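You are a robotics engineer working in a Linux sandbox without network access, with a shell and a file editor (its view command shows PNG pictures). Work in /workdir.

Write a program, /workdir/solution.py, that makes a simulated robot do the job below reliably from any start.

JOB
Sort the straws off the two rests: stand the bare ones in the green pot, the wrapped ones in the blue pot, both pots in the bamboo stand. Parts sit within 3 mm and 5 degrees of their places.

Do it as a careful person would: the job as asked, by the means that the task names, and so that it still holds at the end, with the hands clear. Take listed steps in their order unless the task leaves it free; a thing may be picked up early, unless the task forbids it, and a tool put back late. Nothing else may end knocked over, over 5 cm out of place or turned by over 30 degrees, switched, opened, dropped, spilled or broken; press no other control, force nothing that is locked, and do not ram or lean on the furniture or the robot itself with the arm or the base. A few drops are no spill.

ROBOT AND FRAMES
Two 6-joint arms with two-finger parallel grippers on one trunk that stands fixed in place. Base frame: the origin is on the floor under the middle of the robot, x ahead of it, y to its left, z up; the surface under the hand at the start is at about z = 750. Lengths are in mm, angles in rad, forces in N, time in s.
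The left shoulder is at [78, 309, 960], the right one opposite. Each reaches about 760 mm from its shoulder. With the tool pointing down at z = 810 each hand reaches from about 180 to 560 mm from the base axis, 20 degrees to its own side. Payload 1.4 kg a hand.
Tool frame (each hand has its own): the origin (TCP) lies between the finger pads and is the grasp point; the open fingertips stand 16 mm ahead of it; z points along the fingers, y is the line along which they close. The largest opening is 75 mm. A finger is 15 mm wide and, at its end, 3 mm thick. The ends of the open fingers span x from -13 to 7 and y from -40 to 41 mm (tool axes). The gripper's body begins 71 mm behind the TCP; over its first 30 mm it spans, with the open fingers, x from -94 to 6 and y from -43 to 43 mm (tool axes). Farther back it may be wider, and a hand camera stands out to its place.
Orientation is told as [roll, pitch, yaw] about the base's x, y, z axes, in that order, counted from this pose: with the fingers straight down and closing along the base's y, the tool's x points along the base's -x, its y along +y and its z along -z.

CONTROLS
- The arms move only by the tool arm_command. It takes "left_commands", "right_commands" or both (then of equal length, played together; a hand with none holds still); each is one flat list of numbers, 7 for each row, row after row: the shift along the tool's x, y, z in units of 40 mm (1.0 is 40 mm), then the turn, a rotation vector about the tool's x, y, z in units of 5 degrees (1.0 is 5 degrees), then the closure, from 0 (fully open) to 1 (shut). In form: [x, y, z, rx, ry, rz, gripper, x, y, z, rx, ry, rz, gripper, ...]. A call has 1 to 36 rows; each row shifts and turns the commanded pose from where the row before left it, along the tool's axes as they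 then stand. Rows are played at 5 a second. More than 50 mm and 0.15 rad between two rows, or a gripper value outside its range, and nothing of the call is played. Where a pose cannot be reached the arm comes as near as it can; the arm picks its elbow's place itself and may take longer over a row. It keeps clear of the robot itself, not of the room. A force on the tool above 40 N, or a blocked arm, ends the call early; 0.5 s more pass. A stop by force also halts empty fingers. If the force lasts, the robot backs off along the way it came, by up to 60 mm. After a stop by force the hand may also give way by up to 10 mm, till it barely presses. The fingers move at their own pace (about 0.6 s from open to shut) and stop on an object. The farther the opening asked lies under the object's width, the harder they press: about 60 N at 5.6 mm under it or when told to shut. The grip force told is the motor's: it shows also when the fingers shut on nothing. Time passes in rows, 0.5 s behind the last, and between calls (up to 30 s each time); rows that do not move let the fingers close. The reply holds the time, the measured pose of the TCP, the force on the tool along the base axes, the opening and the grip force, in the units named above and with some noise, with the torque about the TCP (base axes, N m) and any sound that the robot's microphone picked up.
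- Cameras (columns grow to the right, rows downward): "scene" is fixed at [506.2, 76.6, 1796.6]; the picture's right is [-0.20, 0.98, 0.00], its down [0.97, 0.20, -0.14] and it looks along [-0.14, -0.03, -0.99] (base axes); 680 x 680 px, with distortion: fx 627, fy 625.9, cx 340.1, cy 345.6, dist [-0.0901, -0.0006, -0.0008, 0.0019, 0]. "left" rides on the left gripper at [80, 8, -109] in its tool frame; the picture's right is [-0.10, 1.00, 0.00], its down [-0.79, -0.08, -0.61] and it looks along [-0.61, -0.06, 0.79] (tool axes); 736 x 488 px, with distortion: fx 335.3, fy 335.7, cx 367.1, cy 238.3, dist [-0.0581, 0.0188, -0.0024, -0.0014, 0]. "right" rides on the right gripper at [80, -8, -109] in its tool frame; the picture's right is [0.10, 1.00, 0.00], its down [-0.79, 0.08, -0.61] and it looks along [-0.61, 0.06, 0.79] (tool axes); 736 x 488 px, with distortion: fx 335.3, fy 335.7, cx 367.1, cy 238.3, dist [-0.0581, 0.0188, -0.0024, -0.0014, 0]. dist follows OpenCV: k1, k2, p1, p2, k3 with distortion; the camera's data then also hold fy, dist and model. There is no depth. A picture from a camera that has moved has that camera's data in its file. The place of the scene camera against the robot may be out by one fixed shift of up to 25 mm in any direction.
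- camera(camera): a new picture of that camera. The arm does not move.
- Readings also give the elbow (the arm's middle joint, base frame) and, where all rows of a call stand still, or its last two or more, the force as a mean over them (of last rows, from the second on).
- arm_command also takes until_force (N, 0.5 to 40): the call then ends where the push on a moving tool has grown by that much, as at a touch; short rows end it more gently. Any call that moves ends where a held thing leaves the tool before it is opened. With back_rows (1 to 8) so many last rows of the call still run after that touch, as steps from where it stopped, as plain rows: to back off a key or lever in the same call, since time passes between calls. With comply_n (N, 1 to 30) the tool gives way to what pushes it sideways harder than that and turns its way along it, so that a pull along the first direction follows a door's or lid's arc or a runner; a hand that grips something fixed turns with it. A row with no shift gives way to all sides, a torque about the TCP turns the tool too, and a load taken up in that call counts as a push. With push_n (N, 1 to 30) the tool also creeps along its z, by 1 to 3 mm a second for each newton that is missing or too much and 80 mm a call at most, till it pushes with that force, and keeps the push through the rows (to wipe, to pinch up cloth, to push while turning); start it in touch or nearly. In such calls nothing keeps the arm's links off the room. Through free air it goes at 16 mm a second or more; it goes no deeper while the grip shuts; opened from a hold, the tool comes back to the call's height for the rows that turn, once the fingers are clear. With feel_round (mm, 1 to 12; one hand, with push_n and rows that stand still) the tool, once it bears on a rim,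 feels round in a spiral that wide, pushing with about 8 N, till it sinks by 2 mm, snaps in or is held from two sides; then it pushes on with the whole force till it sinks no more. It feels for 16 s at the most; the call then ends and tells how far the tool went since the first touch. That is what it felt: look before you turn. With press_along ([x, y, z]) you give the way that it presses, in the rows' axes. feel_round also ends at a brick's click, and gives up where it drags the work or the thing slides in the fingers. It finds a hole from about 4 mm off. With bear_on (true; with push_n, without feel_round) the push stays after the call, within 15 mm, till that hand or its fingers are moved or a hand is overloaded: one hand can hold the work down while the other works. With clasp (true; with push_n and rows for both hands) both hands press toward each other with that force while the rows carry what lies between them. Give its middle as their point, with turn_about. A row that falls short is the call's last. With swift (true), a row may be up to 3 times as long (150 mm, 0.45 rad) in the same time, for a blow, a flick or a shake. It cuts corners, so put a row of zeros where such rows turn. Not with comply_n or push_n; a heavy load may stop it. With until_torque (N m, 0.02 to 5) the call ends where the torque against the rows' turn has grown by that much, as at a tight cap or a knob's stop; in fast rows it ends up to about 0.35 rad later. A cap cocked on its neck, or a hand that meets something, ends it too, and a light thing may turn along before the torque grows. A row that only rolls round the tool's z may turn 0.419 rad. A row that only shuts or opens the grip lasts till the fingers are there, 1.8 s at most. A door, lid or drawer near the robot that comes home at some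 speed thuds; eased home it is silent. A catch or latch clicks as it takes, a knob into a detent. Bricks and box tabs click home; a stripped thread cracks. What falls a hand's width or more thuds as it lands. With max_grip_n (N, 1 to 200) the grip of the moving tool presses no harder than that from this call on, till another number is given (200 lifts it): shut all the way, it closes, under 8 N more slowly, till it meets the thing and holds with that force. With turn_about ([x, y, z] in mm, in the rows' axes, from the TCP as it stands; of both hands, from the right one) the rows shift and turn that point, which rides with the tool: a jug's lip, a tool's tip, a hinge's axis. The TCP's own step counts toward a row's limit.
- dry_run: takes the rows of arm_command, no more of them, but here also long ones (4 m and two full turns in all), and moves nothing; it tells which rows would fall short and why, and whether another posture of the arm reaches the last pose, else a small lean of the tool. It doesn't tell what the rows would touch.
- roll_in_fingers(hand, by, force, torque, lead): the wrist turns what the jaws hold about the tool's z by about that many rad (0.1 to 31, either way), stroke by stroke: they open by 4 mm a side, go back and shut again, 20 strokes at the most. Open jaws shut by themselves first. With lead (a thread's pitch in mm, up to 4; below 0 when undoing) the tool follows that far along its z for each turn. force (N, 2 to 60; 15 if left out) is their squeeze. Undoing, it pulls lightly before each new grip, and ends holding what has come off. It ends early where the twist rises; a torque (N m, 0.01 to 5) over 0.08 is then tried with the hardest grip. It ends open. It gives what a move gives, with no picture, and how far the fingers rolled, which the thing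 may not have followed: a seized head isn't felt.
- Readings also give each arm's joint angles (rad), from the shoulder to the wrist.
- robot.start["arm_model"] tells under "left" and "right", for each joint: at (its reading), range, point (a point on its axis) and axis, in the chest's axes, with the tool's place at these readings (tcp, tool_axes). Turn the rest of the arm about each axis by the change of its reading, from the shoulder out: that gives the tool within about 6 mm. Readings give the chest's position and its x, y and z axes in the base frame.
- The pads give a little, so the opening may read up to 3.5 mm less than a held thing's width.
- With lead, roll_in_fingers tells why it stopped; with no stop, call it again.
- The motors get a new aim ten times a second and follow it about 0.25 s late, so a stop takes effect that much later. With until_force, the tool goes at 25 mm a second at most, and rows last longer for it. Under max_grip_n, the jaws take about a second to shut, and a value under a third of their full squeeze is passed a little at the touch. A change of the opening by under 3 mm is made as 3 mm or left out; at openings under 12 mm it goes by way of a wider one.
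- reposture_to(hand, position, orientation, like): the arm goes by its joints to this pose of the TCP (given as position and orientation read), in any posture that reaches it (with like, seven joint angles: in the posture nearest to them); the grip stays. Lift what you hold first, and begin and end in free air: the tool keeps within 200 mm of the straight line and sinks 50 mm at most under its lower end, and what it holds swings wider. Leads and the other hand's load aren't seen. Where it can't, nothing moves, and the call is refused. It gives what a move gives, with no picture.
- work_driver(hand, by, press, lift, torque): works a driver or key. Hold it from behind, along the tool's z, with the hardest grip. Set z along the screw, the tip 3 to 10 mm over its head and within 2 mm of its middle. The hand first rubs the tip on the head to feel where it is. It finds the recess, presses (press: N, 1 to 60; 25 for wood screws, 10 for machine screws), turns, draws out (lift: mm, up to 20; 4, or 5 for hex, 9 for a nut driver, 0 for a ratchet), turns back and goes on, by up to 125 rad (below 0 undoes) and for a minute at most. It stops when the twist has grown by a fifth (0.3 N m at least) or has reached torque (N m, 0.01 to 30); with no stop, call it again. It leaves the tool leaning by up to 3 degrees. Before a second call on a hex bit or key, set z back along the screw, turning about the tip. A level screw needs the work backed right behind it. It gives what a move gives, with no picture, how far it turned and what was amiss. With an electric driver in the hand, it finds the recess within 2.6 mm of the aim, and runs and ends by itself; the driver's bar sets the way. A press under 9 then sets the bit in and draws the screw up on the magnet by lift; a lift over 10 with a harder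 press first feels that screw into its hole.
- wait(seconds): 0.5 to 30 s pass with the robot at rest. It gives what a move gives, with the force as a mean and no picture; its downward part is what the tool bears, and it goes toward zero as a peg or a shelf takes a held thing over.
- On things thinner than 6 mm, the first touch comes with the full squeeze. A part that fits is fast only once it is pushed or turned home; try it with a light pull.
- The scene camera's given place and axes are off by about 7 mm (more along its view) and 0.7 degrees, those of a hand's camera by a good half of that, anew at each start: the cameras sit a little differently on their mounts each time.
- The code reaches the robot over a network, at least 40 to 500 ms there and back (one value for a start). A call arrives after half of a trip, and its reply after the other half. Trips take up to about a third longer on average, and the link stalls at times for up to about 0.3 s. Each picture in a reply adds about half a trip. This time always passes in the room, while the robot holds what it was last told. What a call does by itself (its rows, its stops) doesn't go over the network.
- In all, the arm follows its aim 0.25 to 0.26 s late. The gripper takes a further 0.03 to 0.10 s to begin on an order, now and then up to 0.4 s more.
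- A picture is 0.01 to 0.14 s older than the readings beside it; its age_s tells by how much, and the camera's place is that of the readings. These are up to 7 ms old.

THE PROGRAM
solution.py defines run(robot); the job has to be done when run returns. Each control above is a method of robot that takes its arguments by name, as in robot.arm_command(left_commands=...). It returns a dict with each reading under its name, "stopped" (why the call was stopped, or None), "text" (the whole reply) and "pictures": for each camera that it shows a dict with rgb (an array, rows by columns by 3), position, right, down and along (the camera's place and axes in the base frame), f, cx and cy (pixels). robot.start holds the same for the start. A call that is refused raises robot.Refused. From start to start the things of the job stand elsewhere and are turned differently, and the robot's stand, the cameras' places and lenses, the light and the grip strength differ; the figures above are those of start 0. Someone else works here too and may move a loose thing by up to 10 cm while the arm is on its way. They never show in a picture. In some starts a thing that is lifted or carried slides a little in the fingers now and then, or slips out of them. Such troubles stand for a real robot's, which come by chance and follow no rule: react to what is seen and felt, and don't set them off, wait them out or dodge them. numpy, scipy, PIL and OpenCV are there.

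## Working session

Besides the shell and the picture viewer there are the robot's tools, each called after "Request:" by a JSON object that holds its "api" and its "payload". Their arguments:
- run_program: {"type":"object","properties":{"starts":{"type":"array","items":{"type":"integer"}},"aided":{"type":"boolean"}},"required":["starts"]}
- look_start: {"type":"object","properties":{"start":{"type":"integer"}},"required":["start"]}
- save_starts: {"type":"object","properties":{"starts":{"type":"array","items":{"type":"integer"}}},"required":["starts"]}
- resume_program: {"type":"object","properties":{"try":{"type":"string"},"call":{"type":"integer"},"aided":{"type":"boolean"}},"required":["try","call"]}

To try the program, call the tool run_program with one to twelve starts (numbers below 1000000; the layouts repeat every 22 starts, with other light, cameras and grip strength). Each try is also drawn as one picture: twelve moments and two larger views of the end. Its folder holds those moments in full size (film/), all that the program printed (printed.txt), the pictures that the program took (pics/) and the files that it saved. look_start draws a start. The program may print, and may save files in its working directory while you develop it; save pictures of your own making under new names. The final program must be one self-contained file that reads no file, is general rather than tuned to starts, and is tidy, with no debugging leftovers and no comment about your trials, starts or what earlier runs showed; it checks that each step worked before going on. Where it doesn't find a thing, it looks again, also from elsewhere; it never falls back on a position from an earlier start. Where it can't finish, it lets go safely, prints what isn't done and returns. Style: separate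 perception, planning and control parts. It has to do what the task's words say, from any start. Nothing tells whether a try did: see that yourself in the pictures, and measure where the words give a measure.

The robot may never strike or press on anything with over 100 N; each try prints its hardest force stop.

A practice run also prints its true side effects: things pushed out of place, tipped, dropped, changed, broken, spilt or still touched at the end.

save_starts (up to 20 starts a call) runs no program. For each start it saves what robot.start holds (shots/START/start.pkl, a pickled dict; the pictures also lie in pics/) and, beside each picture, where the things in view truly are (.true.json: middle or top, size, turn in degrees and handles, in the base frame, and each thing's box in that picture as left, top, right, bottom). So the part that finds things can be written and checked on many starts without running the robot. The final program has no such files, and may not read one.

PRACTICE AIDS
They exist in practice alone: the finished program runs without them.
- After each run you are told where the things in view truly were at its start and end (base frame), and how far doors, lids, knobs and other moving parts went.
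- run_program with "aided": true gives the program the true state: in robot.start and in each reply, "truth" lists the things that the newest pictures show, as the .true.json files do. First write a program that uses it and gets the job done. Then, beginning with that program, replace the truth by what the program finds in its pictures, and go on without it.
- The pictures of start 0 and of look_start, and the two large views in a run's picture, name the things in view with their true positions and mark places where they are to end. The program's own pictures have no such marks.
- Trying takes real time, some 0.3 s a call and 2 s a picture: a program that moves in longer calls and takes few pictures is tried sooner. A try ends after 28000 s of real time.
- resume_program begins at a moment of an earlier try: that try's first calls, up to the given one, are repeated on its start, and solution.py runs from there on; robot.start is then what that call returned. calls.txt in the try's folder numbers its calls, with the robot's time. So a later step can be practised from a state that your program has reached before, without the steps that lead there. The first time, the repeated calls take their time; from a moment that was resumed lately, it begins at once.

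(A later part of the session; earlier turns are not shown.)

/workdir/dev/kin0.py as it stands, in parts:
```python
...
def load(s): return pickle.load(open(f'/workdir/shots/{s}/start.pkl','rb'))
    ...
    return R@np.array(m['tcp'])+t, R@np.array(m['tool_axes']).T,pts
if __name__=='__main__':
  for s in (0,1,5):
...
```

View /workdir/view/a.png

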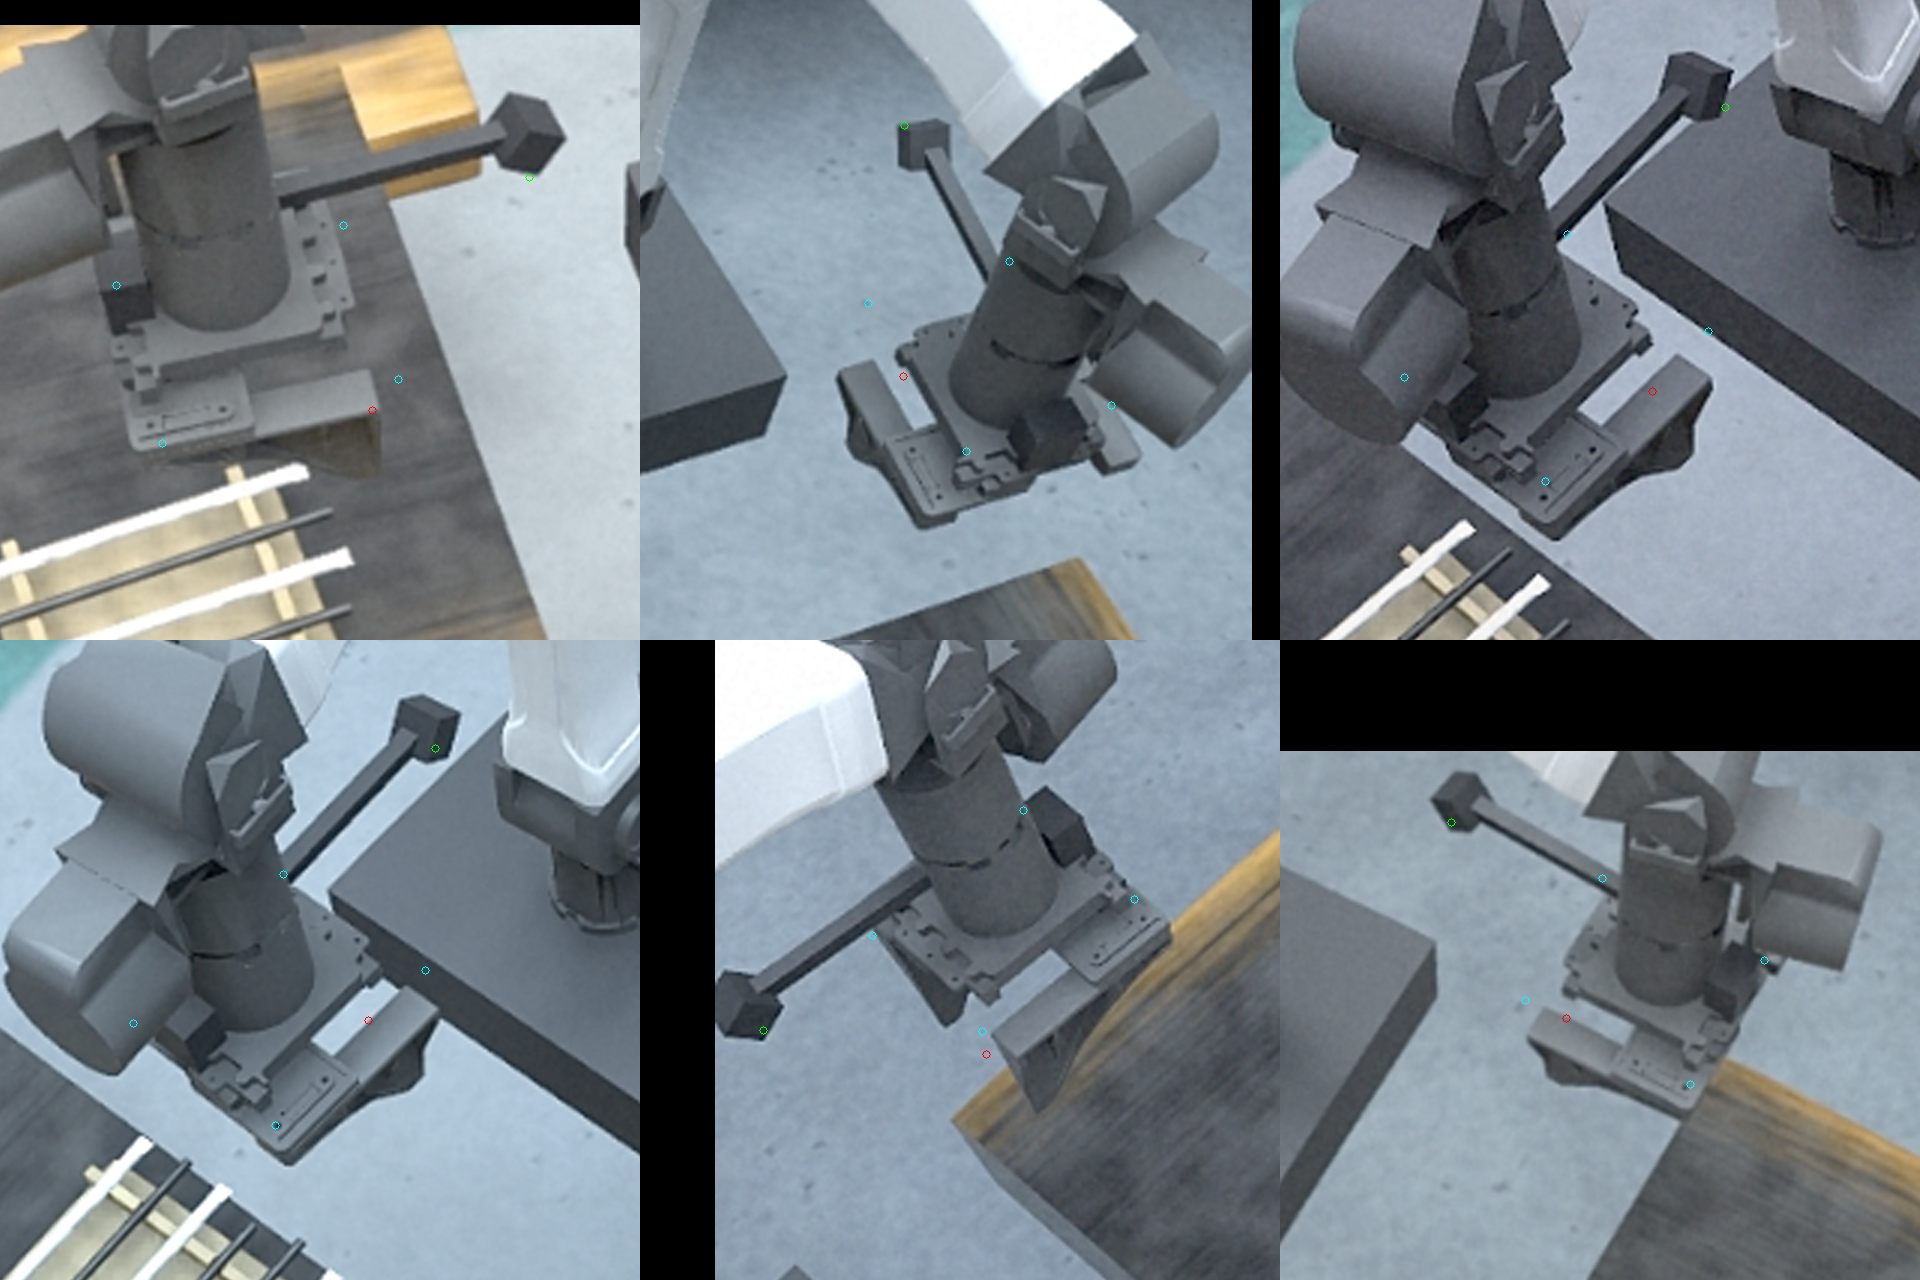

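```bash
cd /workdir; cat > dev/base.py <<'E'
import numpy as np, pickle, time, os
from scipy.spatial.transform import Rotation as Rot
np.set_printoptions(precision=2,suppress=True,linewidth=160)
R0=np.diag([-1.,1,-1])
def rpy(o): return Rot.from_euler('xyz',o).as_matrix()@R0
def pose(yaw=0,pitch=0,roll=0):
    """pitch>0: fingers forward"""
    return Rot.from_euler('ZYX',[yaw,-pitch,roll],degrees=True).as_matrix()@R0
class Bot:
    def __init__(s,robot):
        s.r=robot;s.last=robot.start;s.log=[]
        s.cmd={h:(np.array(robot.start[h+'_position']),rpy(robot.start[h+'_orientation'])) for h in('left','right')}
        s.g={'left':0.,'right':0.}
        s.rec('start',robot.start)
    def rec(s,tag,r):
        d={k:v for k,v in r.items() if k!='pictures'}
        d['pictures']={c:dict(p) for c,p in r.get('pictures',{}).items()}
        d['tag']=tag;d['cmd']=dict(s.cmd);s.log.append(d);s.last=r
    def save(s):
        import cv2
        for d in s.log:
            for p in d['pictures'].values():
                if 'rgb' in p: p['png']=cv2.imencode('.png',p.pop('rgb'))[1]
        pickle.dump(s.log,open('log.pkl','wb'))
    def rows(s,h,p,R,g,n):
        p0,Ra=s.cmd[h];out=[];rv=Rot.from_matrix(Ra.T@R).as_rotvec()/n
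        for i in range(n):
            out+=list(Ra.T@(np.array(p)-p0)/n/40)+list(np.degrees(rv)/5)+[g];Ra=Ra@Rot.from_rotvec(rv).as_matrix()
        return [float(x) for x in out]
    def go(s,tag='',step=35,rstep=.11,hold=1,left=None,right=None,**kw):
        T={h:t for h,t in (('left',left),('right',right)) if t is not None}
        n=1
        for h,t in T.items():
            n=max(n,int(np.ceil(np.linalg.norm(np.array(t[0])-s.cmd[h][0])/step)),int(np.ceil(Rot.from_matrix(s.cmd[h][1].T@t[1]).magnitude()/rstep)))
        a={}
        for h,t in T.items():
            if len(t)>2: s.g[h]=t[2]
            a[h+'_commands']=s.rows(h,t[0],t[1],s.g[h],n)+[0,0,0,0,0,0,s.g[h]]*hold
            s.cmd[h]=(np.array(t[0],float),t[1])
        t0=time.time();r=s.r.arm_command(**a,**kw);s.rec(tag,r)
        for h in T:
            print(tag,h,'t',r['clock'],'real %.1f'%(time.time()-t0),'cmd',s.cmd[h][0],'err',r[h+'_position']-s.cmd[h][0],'rot',np.degrees(Rot.from_matrix(rpy(r[h+'_orientation'])@s.cmd[h][1].T).as_rotvec()),'F',r[h+'_force'],'w',r[h+'_grip_width'],r[h+'_finger_force'],r['stopped'],list(r['pictures']))
        return r
    def cam(s,c,tag=''):
        t0=time.time();r=s.r.camera(camera=c);last=s.last;s.rec(tag,r);print('cam',c,r.get('clock'),'real %.1f'%(time.time()-t0));return r
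E
cat > dev/e1.py <<'E'
def run(robot):
    b=Bot(robot)
    print([a for a in dir(robot) if not a.startswith('_')], os.getcwd(), os.listdir('.'))
    try:
        r=b.go('zero',left=b.cmd['left'],right=b.cmd['right']);print(r['text']);print(r.keys())
        r=b.go('zero',left=b.cmd['left'],right=b.cmd['right'])
        r=b.cam('left');print(r['text'],r.keys())
        r=b.go('overrest',left=([440,258,900],pose(0,0)),right=([480,-268,900],pose(-10,0)))
        b.cam('left');b.cam('right')
        r=b.go('zero',left=b.cmd['left'],right=b.cmd['right'])
        r=b.go('low',left=([460,258,820],pose(0,0),.6),right=([500,-268,820],pose(-10,0),.6))
        b.cam('left');b.cam('right')
        r=b.go('lowshut',left=([460,258,820],pose(0,-20),1),right=([500,-268,820],pose(-10,-20),1))
        b.cam('left');b.cam('right')
        r=b.go('side',left=([400,258,860],pose(-60,30),0),right=([400,-268,860],pose(60,30),0))
        b.cam('left');b.cam('right')
        r=b.go('side',left=([400,100,900],pose(-45,30),0),right=([400,-200,900],pose(45,45),0))
        b.cam('left');b.cam('right');b.cam('scene')
        r=b.go('up',left=([400,150,1000],pose(-45,30),0),right=([400,-200,1000],pose(45,45),0))
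        r=b.go('lookgrip',left=([470,130,960],pose(-75,30),0),right=([480,-60,1000],pose(10,70),0))
        b.cam('left');b.cam('right');b.cam('scene')
        r=b.go('lookgrip',left=([470,130,960],pose(-75,30),0),right=([480,-60,1000],pose(10,70),.9))
        b.cam('left');b.cam('right');b.cam('scene')
    finally: b.save()
E
cat dev/base.py dev/e1.py > solution.py
```

```text
(no output)
```

Request:
{"api": "run_program", "payload": {"starts": [0], "aided": true}}

```text
start 0: the program ran to its end; ended at 24 s after 29 calls; force stops 0; side effects: none; picture: runs/004_start0/film.png
truly, at the start (base frame, mm): green paper pot middle [578.0, -66.0, 824.0], turned 13.0 degrees; bare straw middle [428.0, 243.0, 771.0], turned -88.0 degrees; bare straw middle [418.0, 336.0, 771.0], turned -88.0 degrees; bare straw middle [465.0, -221.0, 771.0], turned -101.0 degrees; bare straw middle [447.0, -312.0, 771.0], turned -101.0 degrees; bare straw middle [420.0, 181.0, 772.0], turned -88.0 degrees; bare straw middle [469.0, -253.0, 771.0], turned -101.0 degrees; bare straw middle [413.0, 273.0, 771.0], turned -88.0 degrees; blue paper pot middle [633.0, 70.0, 824.0], turned -74.0 degrees; sleeved straw middle [425.0, 305.0, 772.0], turned -88.0 degrees; sleeved straw middle [456.0, -346.0, 772.0], turned -101.0 degrees; sleeved straw middle [422.0, 212.0, 772.0], turned -88.0 degrees; sleeved straw middle [486.0, -194.0, 772.0], turned -101.0 degrees; sleeved straw middle [463.0, -284.0, 772.0], turned -101.0 degrees; straw rest middle [463.0, -268.0, 761.0], turned -101.0 degrees; straw rest middle [421.0, 258.0, 761.0], turned -88.0 degrees
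truly, at the end (base frame, mm): green paper pot middle [578.0, -66.0, 824.0], turned 13.0 degrees; bare straw middle [428.0, 243.0, 771.0], turned -88.0 degrees; bare straw middle [418.0, 336.0, 771.0], turned -88.0 degrees; bare straw middle [465.0, -221.0, 771.0], turned -101.0 degrees; bare straw middle [447.0, -312.0, 771.0], turned -101.0 degrees; bare straw middle [469.0, -253.0, 771.0], turned -101.0 degrees; bare straw middle [413.0, 273.0, 771.0], turned -88.0 degrees; blue paper pot middle [633.0, 70.0, 824.0], turned -74.0 degrees; sleeved straw middle [425.0, 305.0, 772.0], turned -88.0 degrees; sleeved straw middle [456.0, -346.0, 772.0], turned -101.0 degrees; sleeved straw middle [486.0, -194.0, 772.0], turned -101.0 degrees; sleeved straw middle [463.0, -284.0, 772.0], turned -101.0 degrees; bamboo stand middle [445.0, 20.0, 765.0], turned -90.0 degrees; straw rest middle [421.0, 258.0, 761.0], turned -88.0 degrees; straw rest middle [463.0, -268.0, 761.0], turned -101.0 degrees
6.3 real 0.6 cmd [440. 258. 900.] err [-1.1 -0.6  0.4] rot [-0.12 -0.29 -0.4 ] F [-3.2, 0.2, -0.6] w 75.0 0.1 None []
zero right t 6.3 real 0.6 cmd [ 480. -268.  900.] err [-1.2 -1.4 -2.8] rot [ 0.21 -0.44  0.32] F [-5.1, -0.2, -0.8] w 75.0 0.1 None []
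low left t 7.8 real 0.5 cmd [460. 258. 820.] err [-3.1  1.2  1.2] rot [-0.11 -0.11  0.17] F [-4.0, -0.1, -0.1] w 30.4 0.1 None []
low right t 7.8 real 0.5 cmd [ 500. -268.  820.] err [-1.3 -0.6  3.1] rot [0.14 0.15 0.09] F [-3.8, -0.2, 0.4] w 30.4 0.0 None []
cam left None real 0.7
cam right None real 0.7
lowshut left t 9.6 real 0.5 cmd [460. 258. 820.] err [-0.3  1.1  0.2] rot [ 0.28 -5.27  0.03] F [-6.8, 1.2, 0.3] w 0.0 46.2 None []
lowshut right t 9.6 real 0.5 cmd [ 500. -268.  820.] err [-1.8  0.4 -0.1] rot [-2.23 -9.67 -0.06] F [4.7, 0.3, -0.7] w 0.0 45.6 None []
cam left None real 0.7
cam right None real 0.7
side left t 13.8 real 1.3 cmd [400. 258. 860.] err [-4.6  1.3 -6.5] rot [ 0.43 -4.48  0.48] F [3.8, 0.7, -0.6] w 75.0 0.0 None []
side right t 13.8 real 1.3 cmd [ 400. -268.  860.] err [ -6.6   1.2 -18.6] rot [-2.09 -9.23  0.04] F [2.3, -0.3, -1.2] w 75.0 0.0 None []
cam left None real 1.2
cam right None real 0.9
side left t 16.1 real 0.6 cmd [400. 100. 900.] err [-9.8 -1.9 -5.5] rot [ 0.06 -5.32 -0.37] F [-1.0, 0.6, 0.4] w 75.0 0.0 None []
side right t 16.1 real 0.6 cmd [ 400. -200.  900.] err [-13.8   0.3 -21.2] rot [-1.82 -9.53  0.27] F [2.4, -0.5, -0.2] w 75.0 0.0 None []
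cam left None real 0.9
cam right None real 0.8
cam scene None real 0.8
up left t 18.6 real 0.6 cmd [ 400.  150. 1000.] err [-15.4  -1.4  -8.4] rot [ 0.42 -5.16  0.48] F [1.5, 0.1, -1.0] w 75.0 0.1 None []
up right t 18.6 real 0.6 cmd [ 400. -200. 1000.] err [-31.    6.  -20.8] rot [-1.77 -9.97  0.38] F [1.0, -0.1, -1.5] w 75.0 0.0 None []
lookgrip left t 20.8 real 0.7 cmd [470. 130. 960.] err [-11.6  -0.3   0.1] rot [ 0.38 -5.25  0.64] F [-2.7, 0.7, -1.0] w 75.0 0.0 None []
lookgrip right t 20.8 real 0.7 cmd [ 480.  -60. 1000.] err [-32.7   5.2 -13.9] rot [-2.05 -9.54  0.39] F [-2.1, -3.1, 0.4] w 75.0 0.1 None []
cam left None real 0.9
cam right None real 0.8
cam scene None real 0.8
lookgrip left t 23.0 real 0.4 cmd [470. 130. 960.] err [-11.5  -0.3   0.1] rot [ 0.38 -5.25  0.64] F [-2.2, -0.3, -0.6] w 75.0 0.0 None []
lookgrip right t 23.0 real 0.4 cmd [ 480.  -60. 1000.] err [-32.    5.7 -13.8] rot [-1.8  -9.72  0.23] F [0.3, -0.6, 0.6] w 6.8 0.0 None []
cam left None real 0.6
cam right None real 0.6
cam scene None real 0.8
```

```bash
cd /workdir; ls runs/004_start0 runs/004_start0/pics; head -c 3500 runs/004_start0/printed.txt; cat runs/004_start0/calls.txt | cut -c1-150; cat > dev/lv.py <<'E'
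import sys,pickle,cv2,numpy as np
def loadlog(run):
    L=pickle.load(open(f'/workdir/runs/{run}/log.pkl','rb'))
    for d in L:
        for p in d['pictures'].values():
            if 'png' in p: p['rgb']=cv2.imdecode(p.pop('png'),1)
    return L
def montage(ims,path,cols=3):
    H=max(i.shape[0] for i in ims);W=max(i.shape[1] for i in ims)
    ims=[cv2.copyMakeBorder(i,0,H-i.shape[0],0,W-i.shape[1],0) for i in ims]
    while len(ims)%cols: ims.append(ims[0]*0)
    cv2.imwrite(path,np.vstack([np.hstack(ims[i:i+cols]) for i in range(0,len(ims),cols)]))
if __name__=='__main__':
    L=loadlog(sys.argv[1]);ims=[]
    P=[(i,c,p) for i,d in enumerate(L) for c,p in d['pictures'].items()]
    print([(k,i,c) for k,(i,c,p) in enumerate(P)])
    for k in map(int,sys.argv[3:]):
        i,c,p=P[k];im=p['rgb'][:,:,::-1].copy();cv2.putText(im,f'{k}:{i} {c}',(5,25),0,0.8,(0,0,255),2);ims.append(im)
    montage(ims,'/workdir/view/a.png',int(sys.argv[2]))
E
python3 dev/lv.py 004_start0 3 4 5 6 7 8 9 10 11 12 13 15 18
```

```text
runs/004_start0:
calls.txt
film
film.png
log.pkl
pics
printed.txt
solution.py

runs/004_start0/pics:
000_left.json
000_left.png
000_right.json
000_right.png
000_scene.json
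000_scene.png
003_left.json
003_left.png
005_left.json
005_left.png
006_right.json
006_right.png
010_left.json
010_left.png
011_right.json
011_right.png
013_left.json
013_left.png
014_right.json
014_right.png
017_left.json
017_left.png
018_right.json
018_right.png
020_left.json
020_left.png
021_right.json
021_right.png
022_scene.json
022_scene.png
025_left.json
025_left.png
026_right.json
026_right.png
027_scene.json
027_scene.png
029_left.json
029_left.png
030_right.json
030_right.png
031_scene.json
031_scene.png
['Refused', 'start'] /workdir/runs/004_start0 ['.link', 'solution.py', 'printed.txt', 'pics']
zero left t 1.0 real 0.4 cmd [280.8 431.6 971.9] err [-0.2  0.2  0. ] rot [0. 0. 0.] F [0.7, 0.4, -0.2] w 75.0 0.1 None []
zero right t 1.0 real 0.4 cmd [ 318.5 -233.2  974.3] err [0.1 0.1 0. ] rot [0. 0. 0.] F [0.4, 0.0, 0.7] w 75.0 0.1 None []
clock: 1.0
left_position: [280.6, 431.8, 971.9]
left_orientation: [0.008, 0.002, 0.005]
left_force: [0.7, 0.4, -0.2]
left_mean force: [0.28, 0.0, -0.29]
left_moment: [0.0, -0.03, 0.03]
left_grip_width: 75.0
left_finger_force: 0.1
left_joint angles: [-0.457, 0.087, 0.0, 1.766, 1.285, 1.58, -0.45]
left_elbow: [99.0, 319.1, 1223.1]
right_position: [318.6, -233.1, 974.3]
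right_orientation: [0.005, -0.002, 0.002]
right_force: [0.4, 0.0, 0.7]
right_mean force: [0.15, -0.01, 0.07]
right_moment: [-0.04, 0.0, -0.02]
right_grip_width: 75.0
right_finger_force: 0.1
right_joint angles: [0.215, 0.141, 0.0, 1.695, 1.302, 1.566, 0.213]
right_elbow: [115.9, -288.0, 1221.2]
left joints allow a turn about the tool's z of: [1.571, -2.618]
right joints allow a turn about the tool's z of: [1.92, -2.443]
chest position: [-0.0, -0.1, 960.2]
chest axes: [[1.0, 0.0, 0.0], [0.0, 1.0, 0.0], [0.0, 0.0, 1.0]]
dict_keys(['stopped', 'text', 'clock', 'left_position', 'left_orientation', 'left_force', 'left_mean force', 'left_moment', 'left_grip_width', 'left_finger_force', 'left_joint angles', 'left_elbow', 'right_position', 'right_orientation', 'right_force', 'right_mean force', 'right_moment', 'right_grip_width', 'right_finger_force', 'right_joint angles', 'right_elbow', "left joints allow a turn about the tool's z of", "right joints allow a turn about the tool's z of", 'chest position', 'chest axes', 'truth', 'pictures'])
zero left t 2.1 real 0.3 cmd [280.8 431.6 971.9] err [-0.2  0.2  0. ] rot [0. 0. 0.] F [-0.5, -0.8, -0.1] w 75.0 0.0 None []
zero right t 2.1 real 0.3 cmd [ 318.5 -233.2  974.3] err [0.1 0.1 0. ] rot [0. 0. 0.] F [-0.1, -0.5, -0.6] w 75.0 0.0 None []
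cam left None real 0.7
taken dict_keys(['stopped', 'text', 'taken', 'truth', 'pictures'])
overrest left t 4.8 real 0.7 cmd [440. 258. 900.] err [-1.2 -0.6  0.4] rot [-0.   -0.29 -0.4 ] F [-4.0, 0.9, 0.0] w 75.0 0.0 None []
overrest right t 4.8 real 0.7 cmd [ 480. -268.  900.] err [-1.3 -1.4 -2.8] rot [ 0.21 -0.44  0.38] F [-5.0, -0.9, -0.8] w 75.0 0.0 None []
cam left None real 0.8
cam right None real 0.7
zero left t 6.3 real 0.6 cmd [440. 258. 900.] err [-1.1 -0.6  0.4] rot [-0.12 -0.29 -0.4 ] F [-3.2, 0.2, -0.6] w 75.0 0.1 None []
zero right t 6.3 real 0.6 cmd [ 480. -268.  900.] err [-1.2 -1.4 -2.8] rot [ 0.21 -0.44  0.32] F [-5.1, -0.2, -0.8] w 75.0 0.1 None []
low left t 7.8 real 0.5 cmd [460. 258. 820.] err [-3.1  1.2  1.2] rot [-0.11 -0.11  0.17] F [-4.0, -0.1, -0.1] w 30.4 0.1 None []
low right t 7.8 real 0.5 cmd [ 500. -268.  820.] err [-1.3 -0.6  3.1] rot [0.14 0.15 0.09] F [-3.8, -0.2, 0.4] w 30.4 0.0 None []
cam left None real 0.7
cam right None real 0.7
lowshut left t 9.6 real 0.5 cmd [460. 258. 820.] err [-0.3  1.1  0.2] rot [ 0.28 -5.27  0.03] F [-6.8, 1.2, 0.3] w 0.0 46.2 None []
lowshut right t 9.6 real 0.5 cmd [ 500. -268.  820.] err [-1.8  0.4 -0.1] rot [-2.23 -9.67 -0.06] F [4.7, 0.3, -0.7] w 0.0 45.6 None []
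cam left None real 0.7
cam right None real 0.7
side left t 13.8 real 1.3 cmd [400. 258. 860.] err [-4.6  1.3 -6.5] rot [ 0.43 -4.48  0.48] F [3.8, 0.7, -0.6] w 75.0 0.0 None []
side right t 13.8 real 1.3 cmd [ 400. -268.  860.] err [ -6.6   1.21 1.0 s arm_command
2 2.1 s arm_command
3 2.2 s camera
4 4.8 s arm_command
5 4.9 s camera
6 5.2 s camera
7 6.3 s arm_command
8 7.8 s arm_command
9 7.9 s camera
10 8.2 s camera
11 9.6 s arm_command
12 9.8 s camera
13 10.0 s camera
14 13.8 s arm_command
15 13.9 s camera
16 14.1 s camera
17 16.1 s arm_command
18 16.4 s camera
19 16.6 s camera
20 16.8 s camera
21 18.6 s arm_command
22 20.8 s arm_command
23 21.0 s camera
24 21.2 s camera
25 21.4 s camera
26 23.0 s arm_command
27 23.1 s camera
28 23.4 s camera
29 23.6 s camera
[(0, 0, 'scene'), (1, 0, 'right'), (2, 0, 'left'), (3, 3, 'left'), (4, 5, 'left'), (5, 6, 'right'), (6, 9, 'left'), (7, 10, 'right'), (8, 12, 'left'), (9, 13, 'right'), (10, 15, 'left'), (11, 16, 'right'), (12, 18, 'left'), (13, 19, 'right'), (14, 20, 'scene'), (15, 23, 'left'), (16, 24, 'right'), (17, 25, 'scene'), (18, 27, 'left'), (19, 28, 'right'), (20, 29, 'scene')]
```

View /workdir/view/a.png

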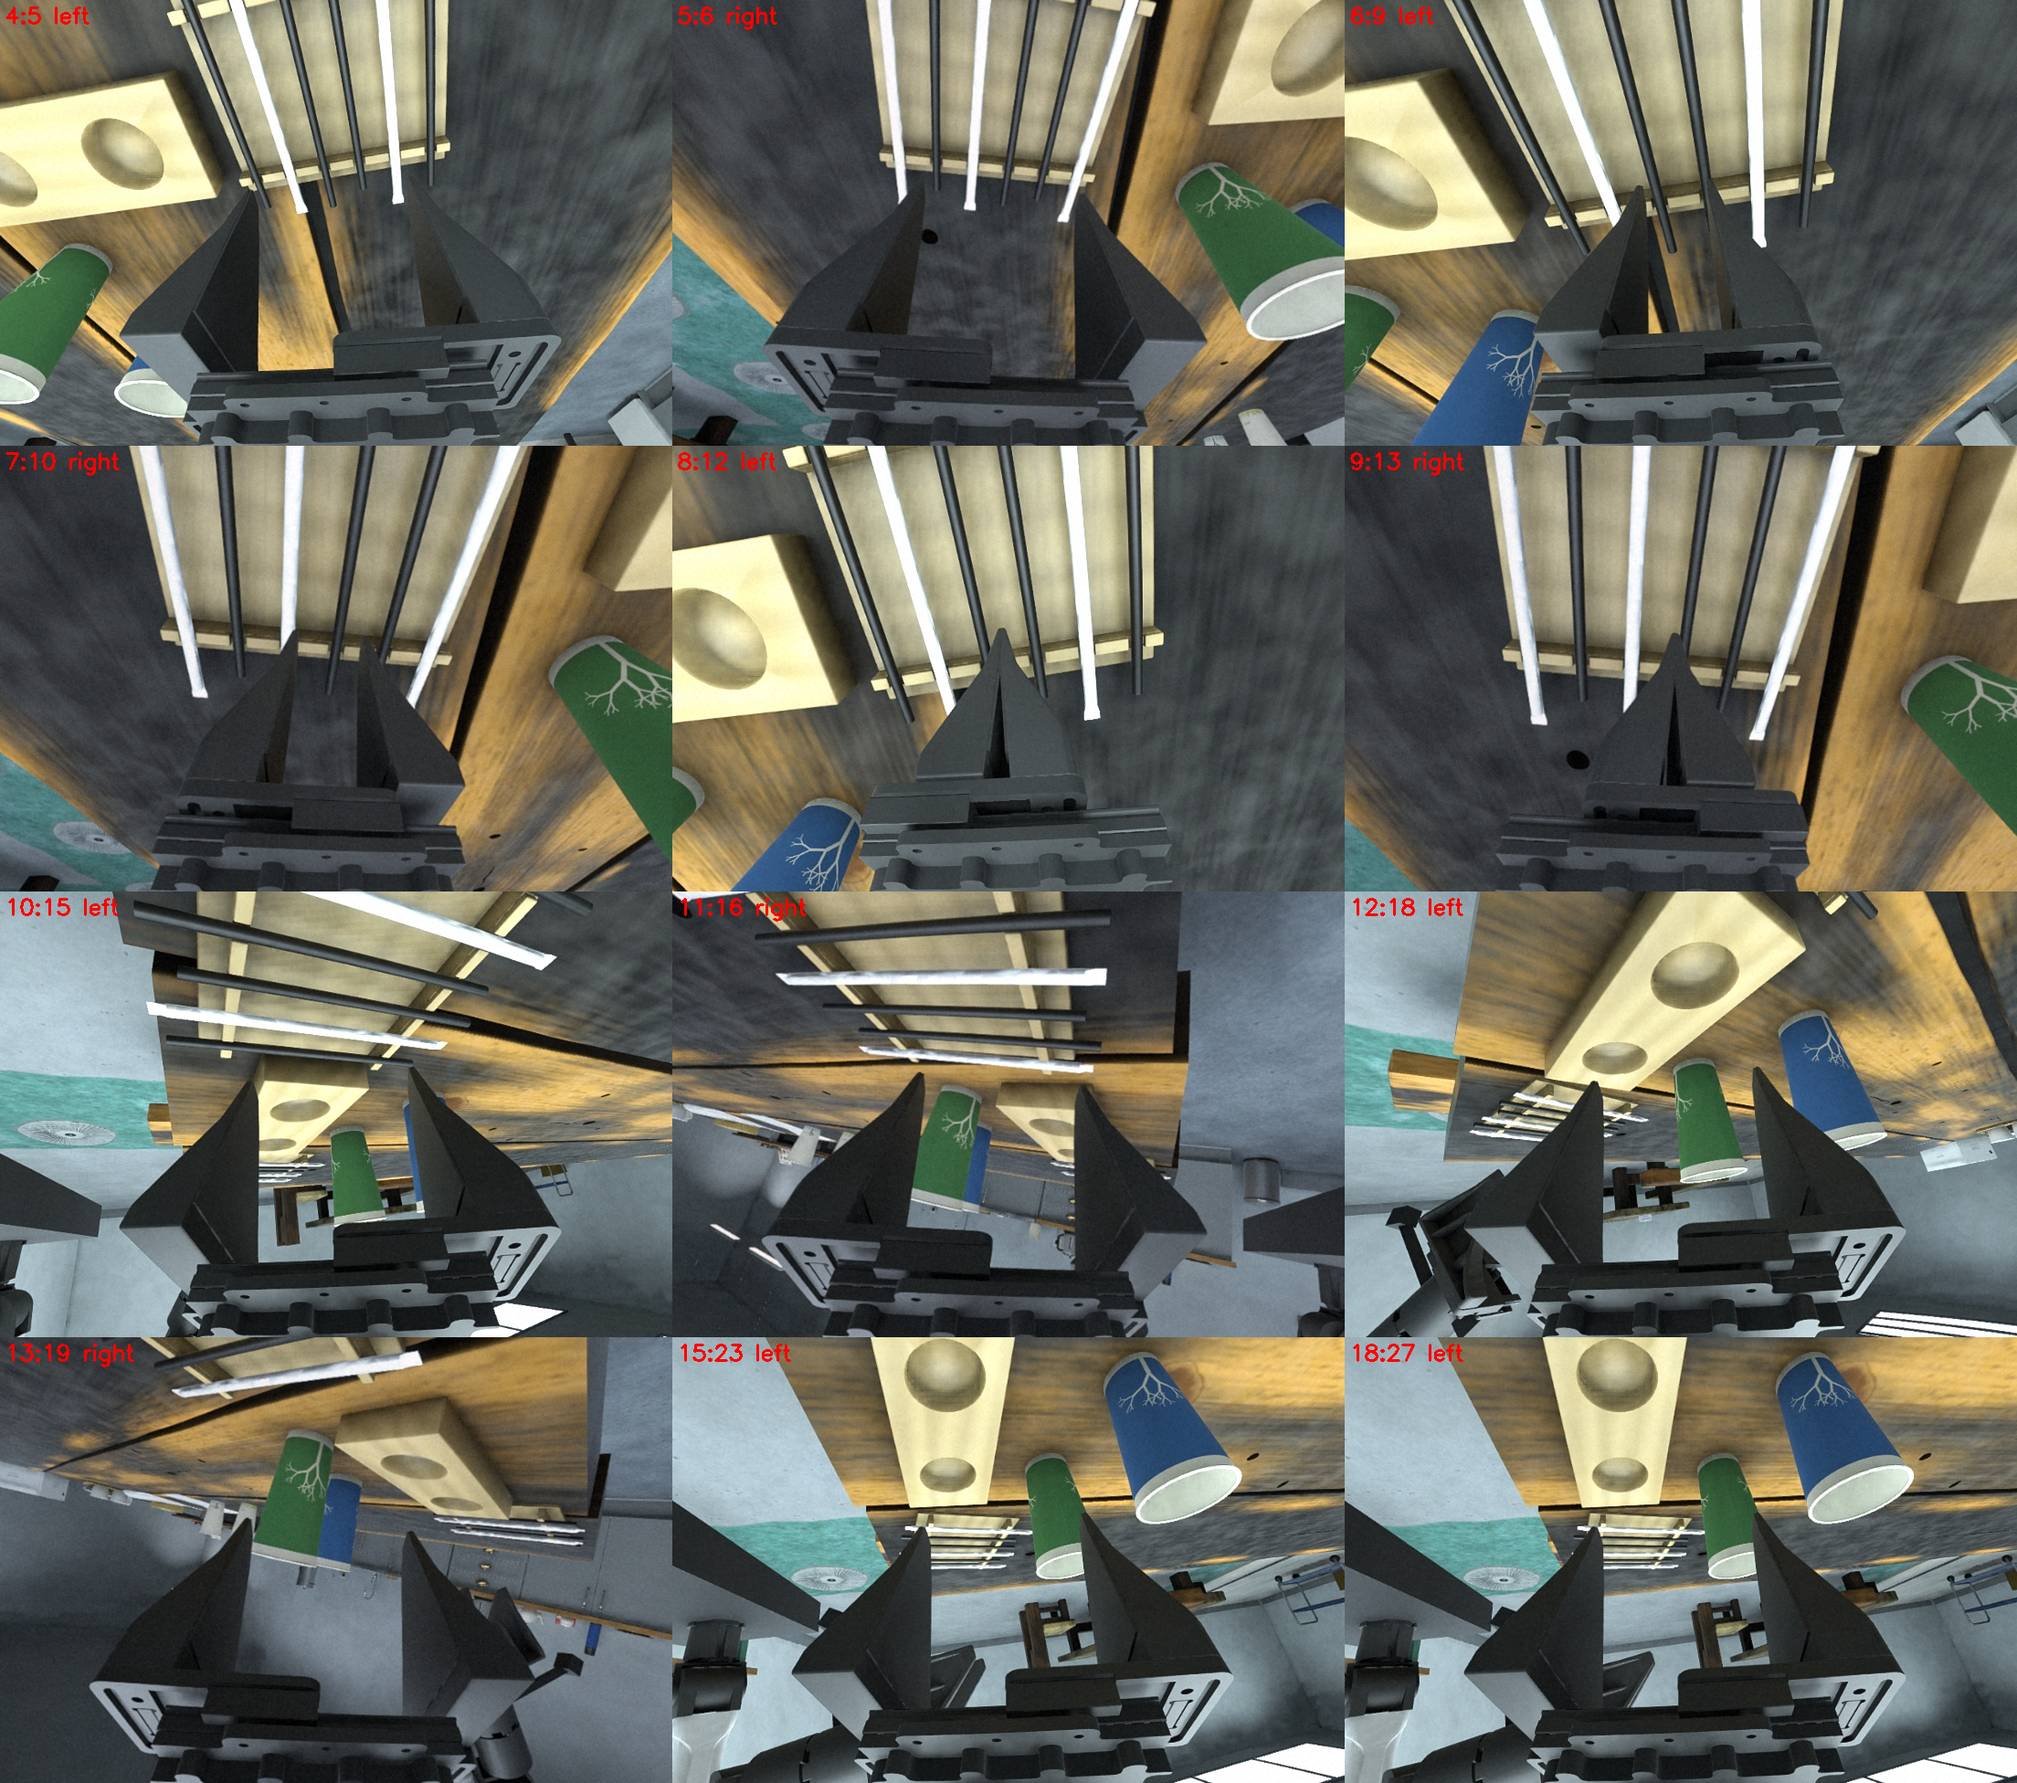

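```bash
cd /workdir; cat > dev/geo.py <<'E'
import sys;sys.path.insert(0,'/workdir/dev')
from kin0 import *
from lv import *
import cv2
def proj(c,P):
    R=np.array([c['right'],c['down'],c['along']]);P=np.asarray(P,float)
    X=(P-c['position'])@R.T
    x=X[...,0]/X[...,2];y=X[...,1]/X[...,2];k1,k2,p1,p2,k3=c['dist'];r=x*x+y*y;f=1+k1*r+k2*r*r
    return np.stack([c['f']*(x*f+2*p1*x*y+p2*(r+2*x*x))+c['cx'],c['fy']*(y*f+p1*(r+2*y*y)+2*p2*x*y)+c['cy']],-1)
def top(c,cx,cy,z,hw,hh,res):
    xs=cx+np.arange(-hh,hh,res);ys=cy+np.arange(-hw,hw,res)
    X,Y=np.meshgrid(xs,ys,indexing='ij');u=proj(c,np.stack([X,Y,X*0+z],-1)).astype(np.float32)
    return cv2.remap(c['rgb'],u[...,0],u[...,1],cv2.INTER_CUBIC)
E
python3 - <<'E'
import sys;sys.path.insert(0,'/workdir/dev')
from geo import *
c=load(7)['pictures']['scene']
a=top(c,450,0,775,420,170,.42)[:,:,::-1]
L=loadlog('004_start0')
b=[cv2.resize(L[i]['pictures'][h]['rgb'][y:y+250,x:x+333,::-1],None,fx=3,fy=3,interpolation=cv2.INTER_CUBIC) for i,h,x,y in ((12,'left',200,120),(18,'left',200,0))]
cv2.imwrite('view/a.png',np.vstack([a[:,:1998],np.hstack(b)]))
E
```

```text
(no output)
```

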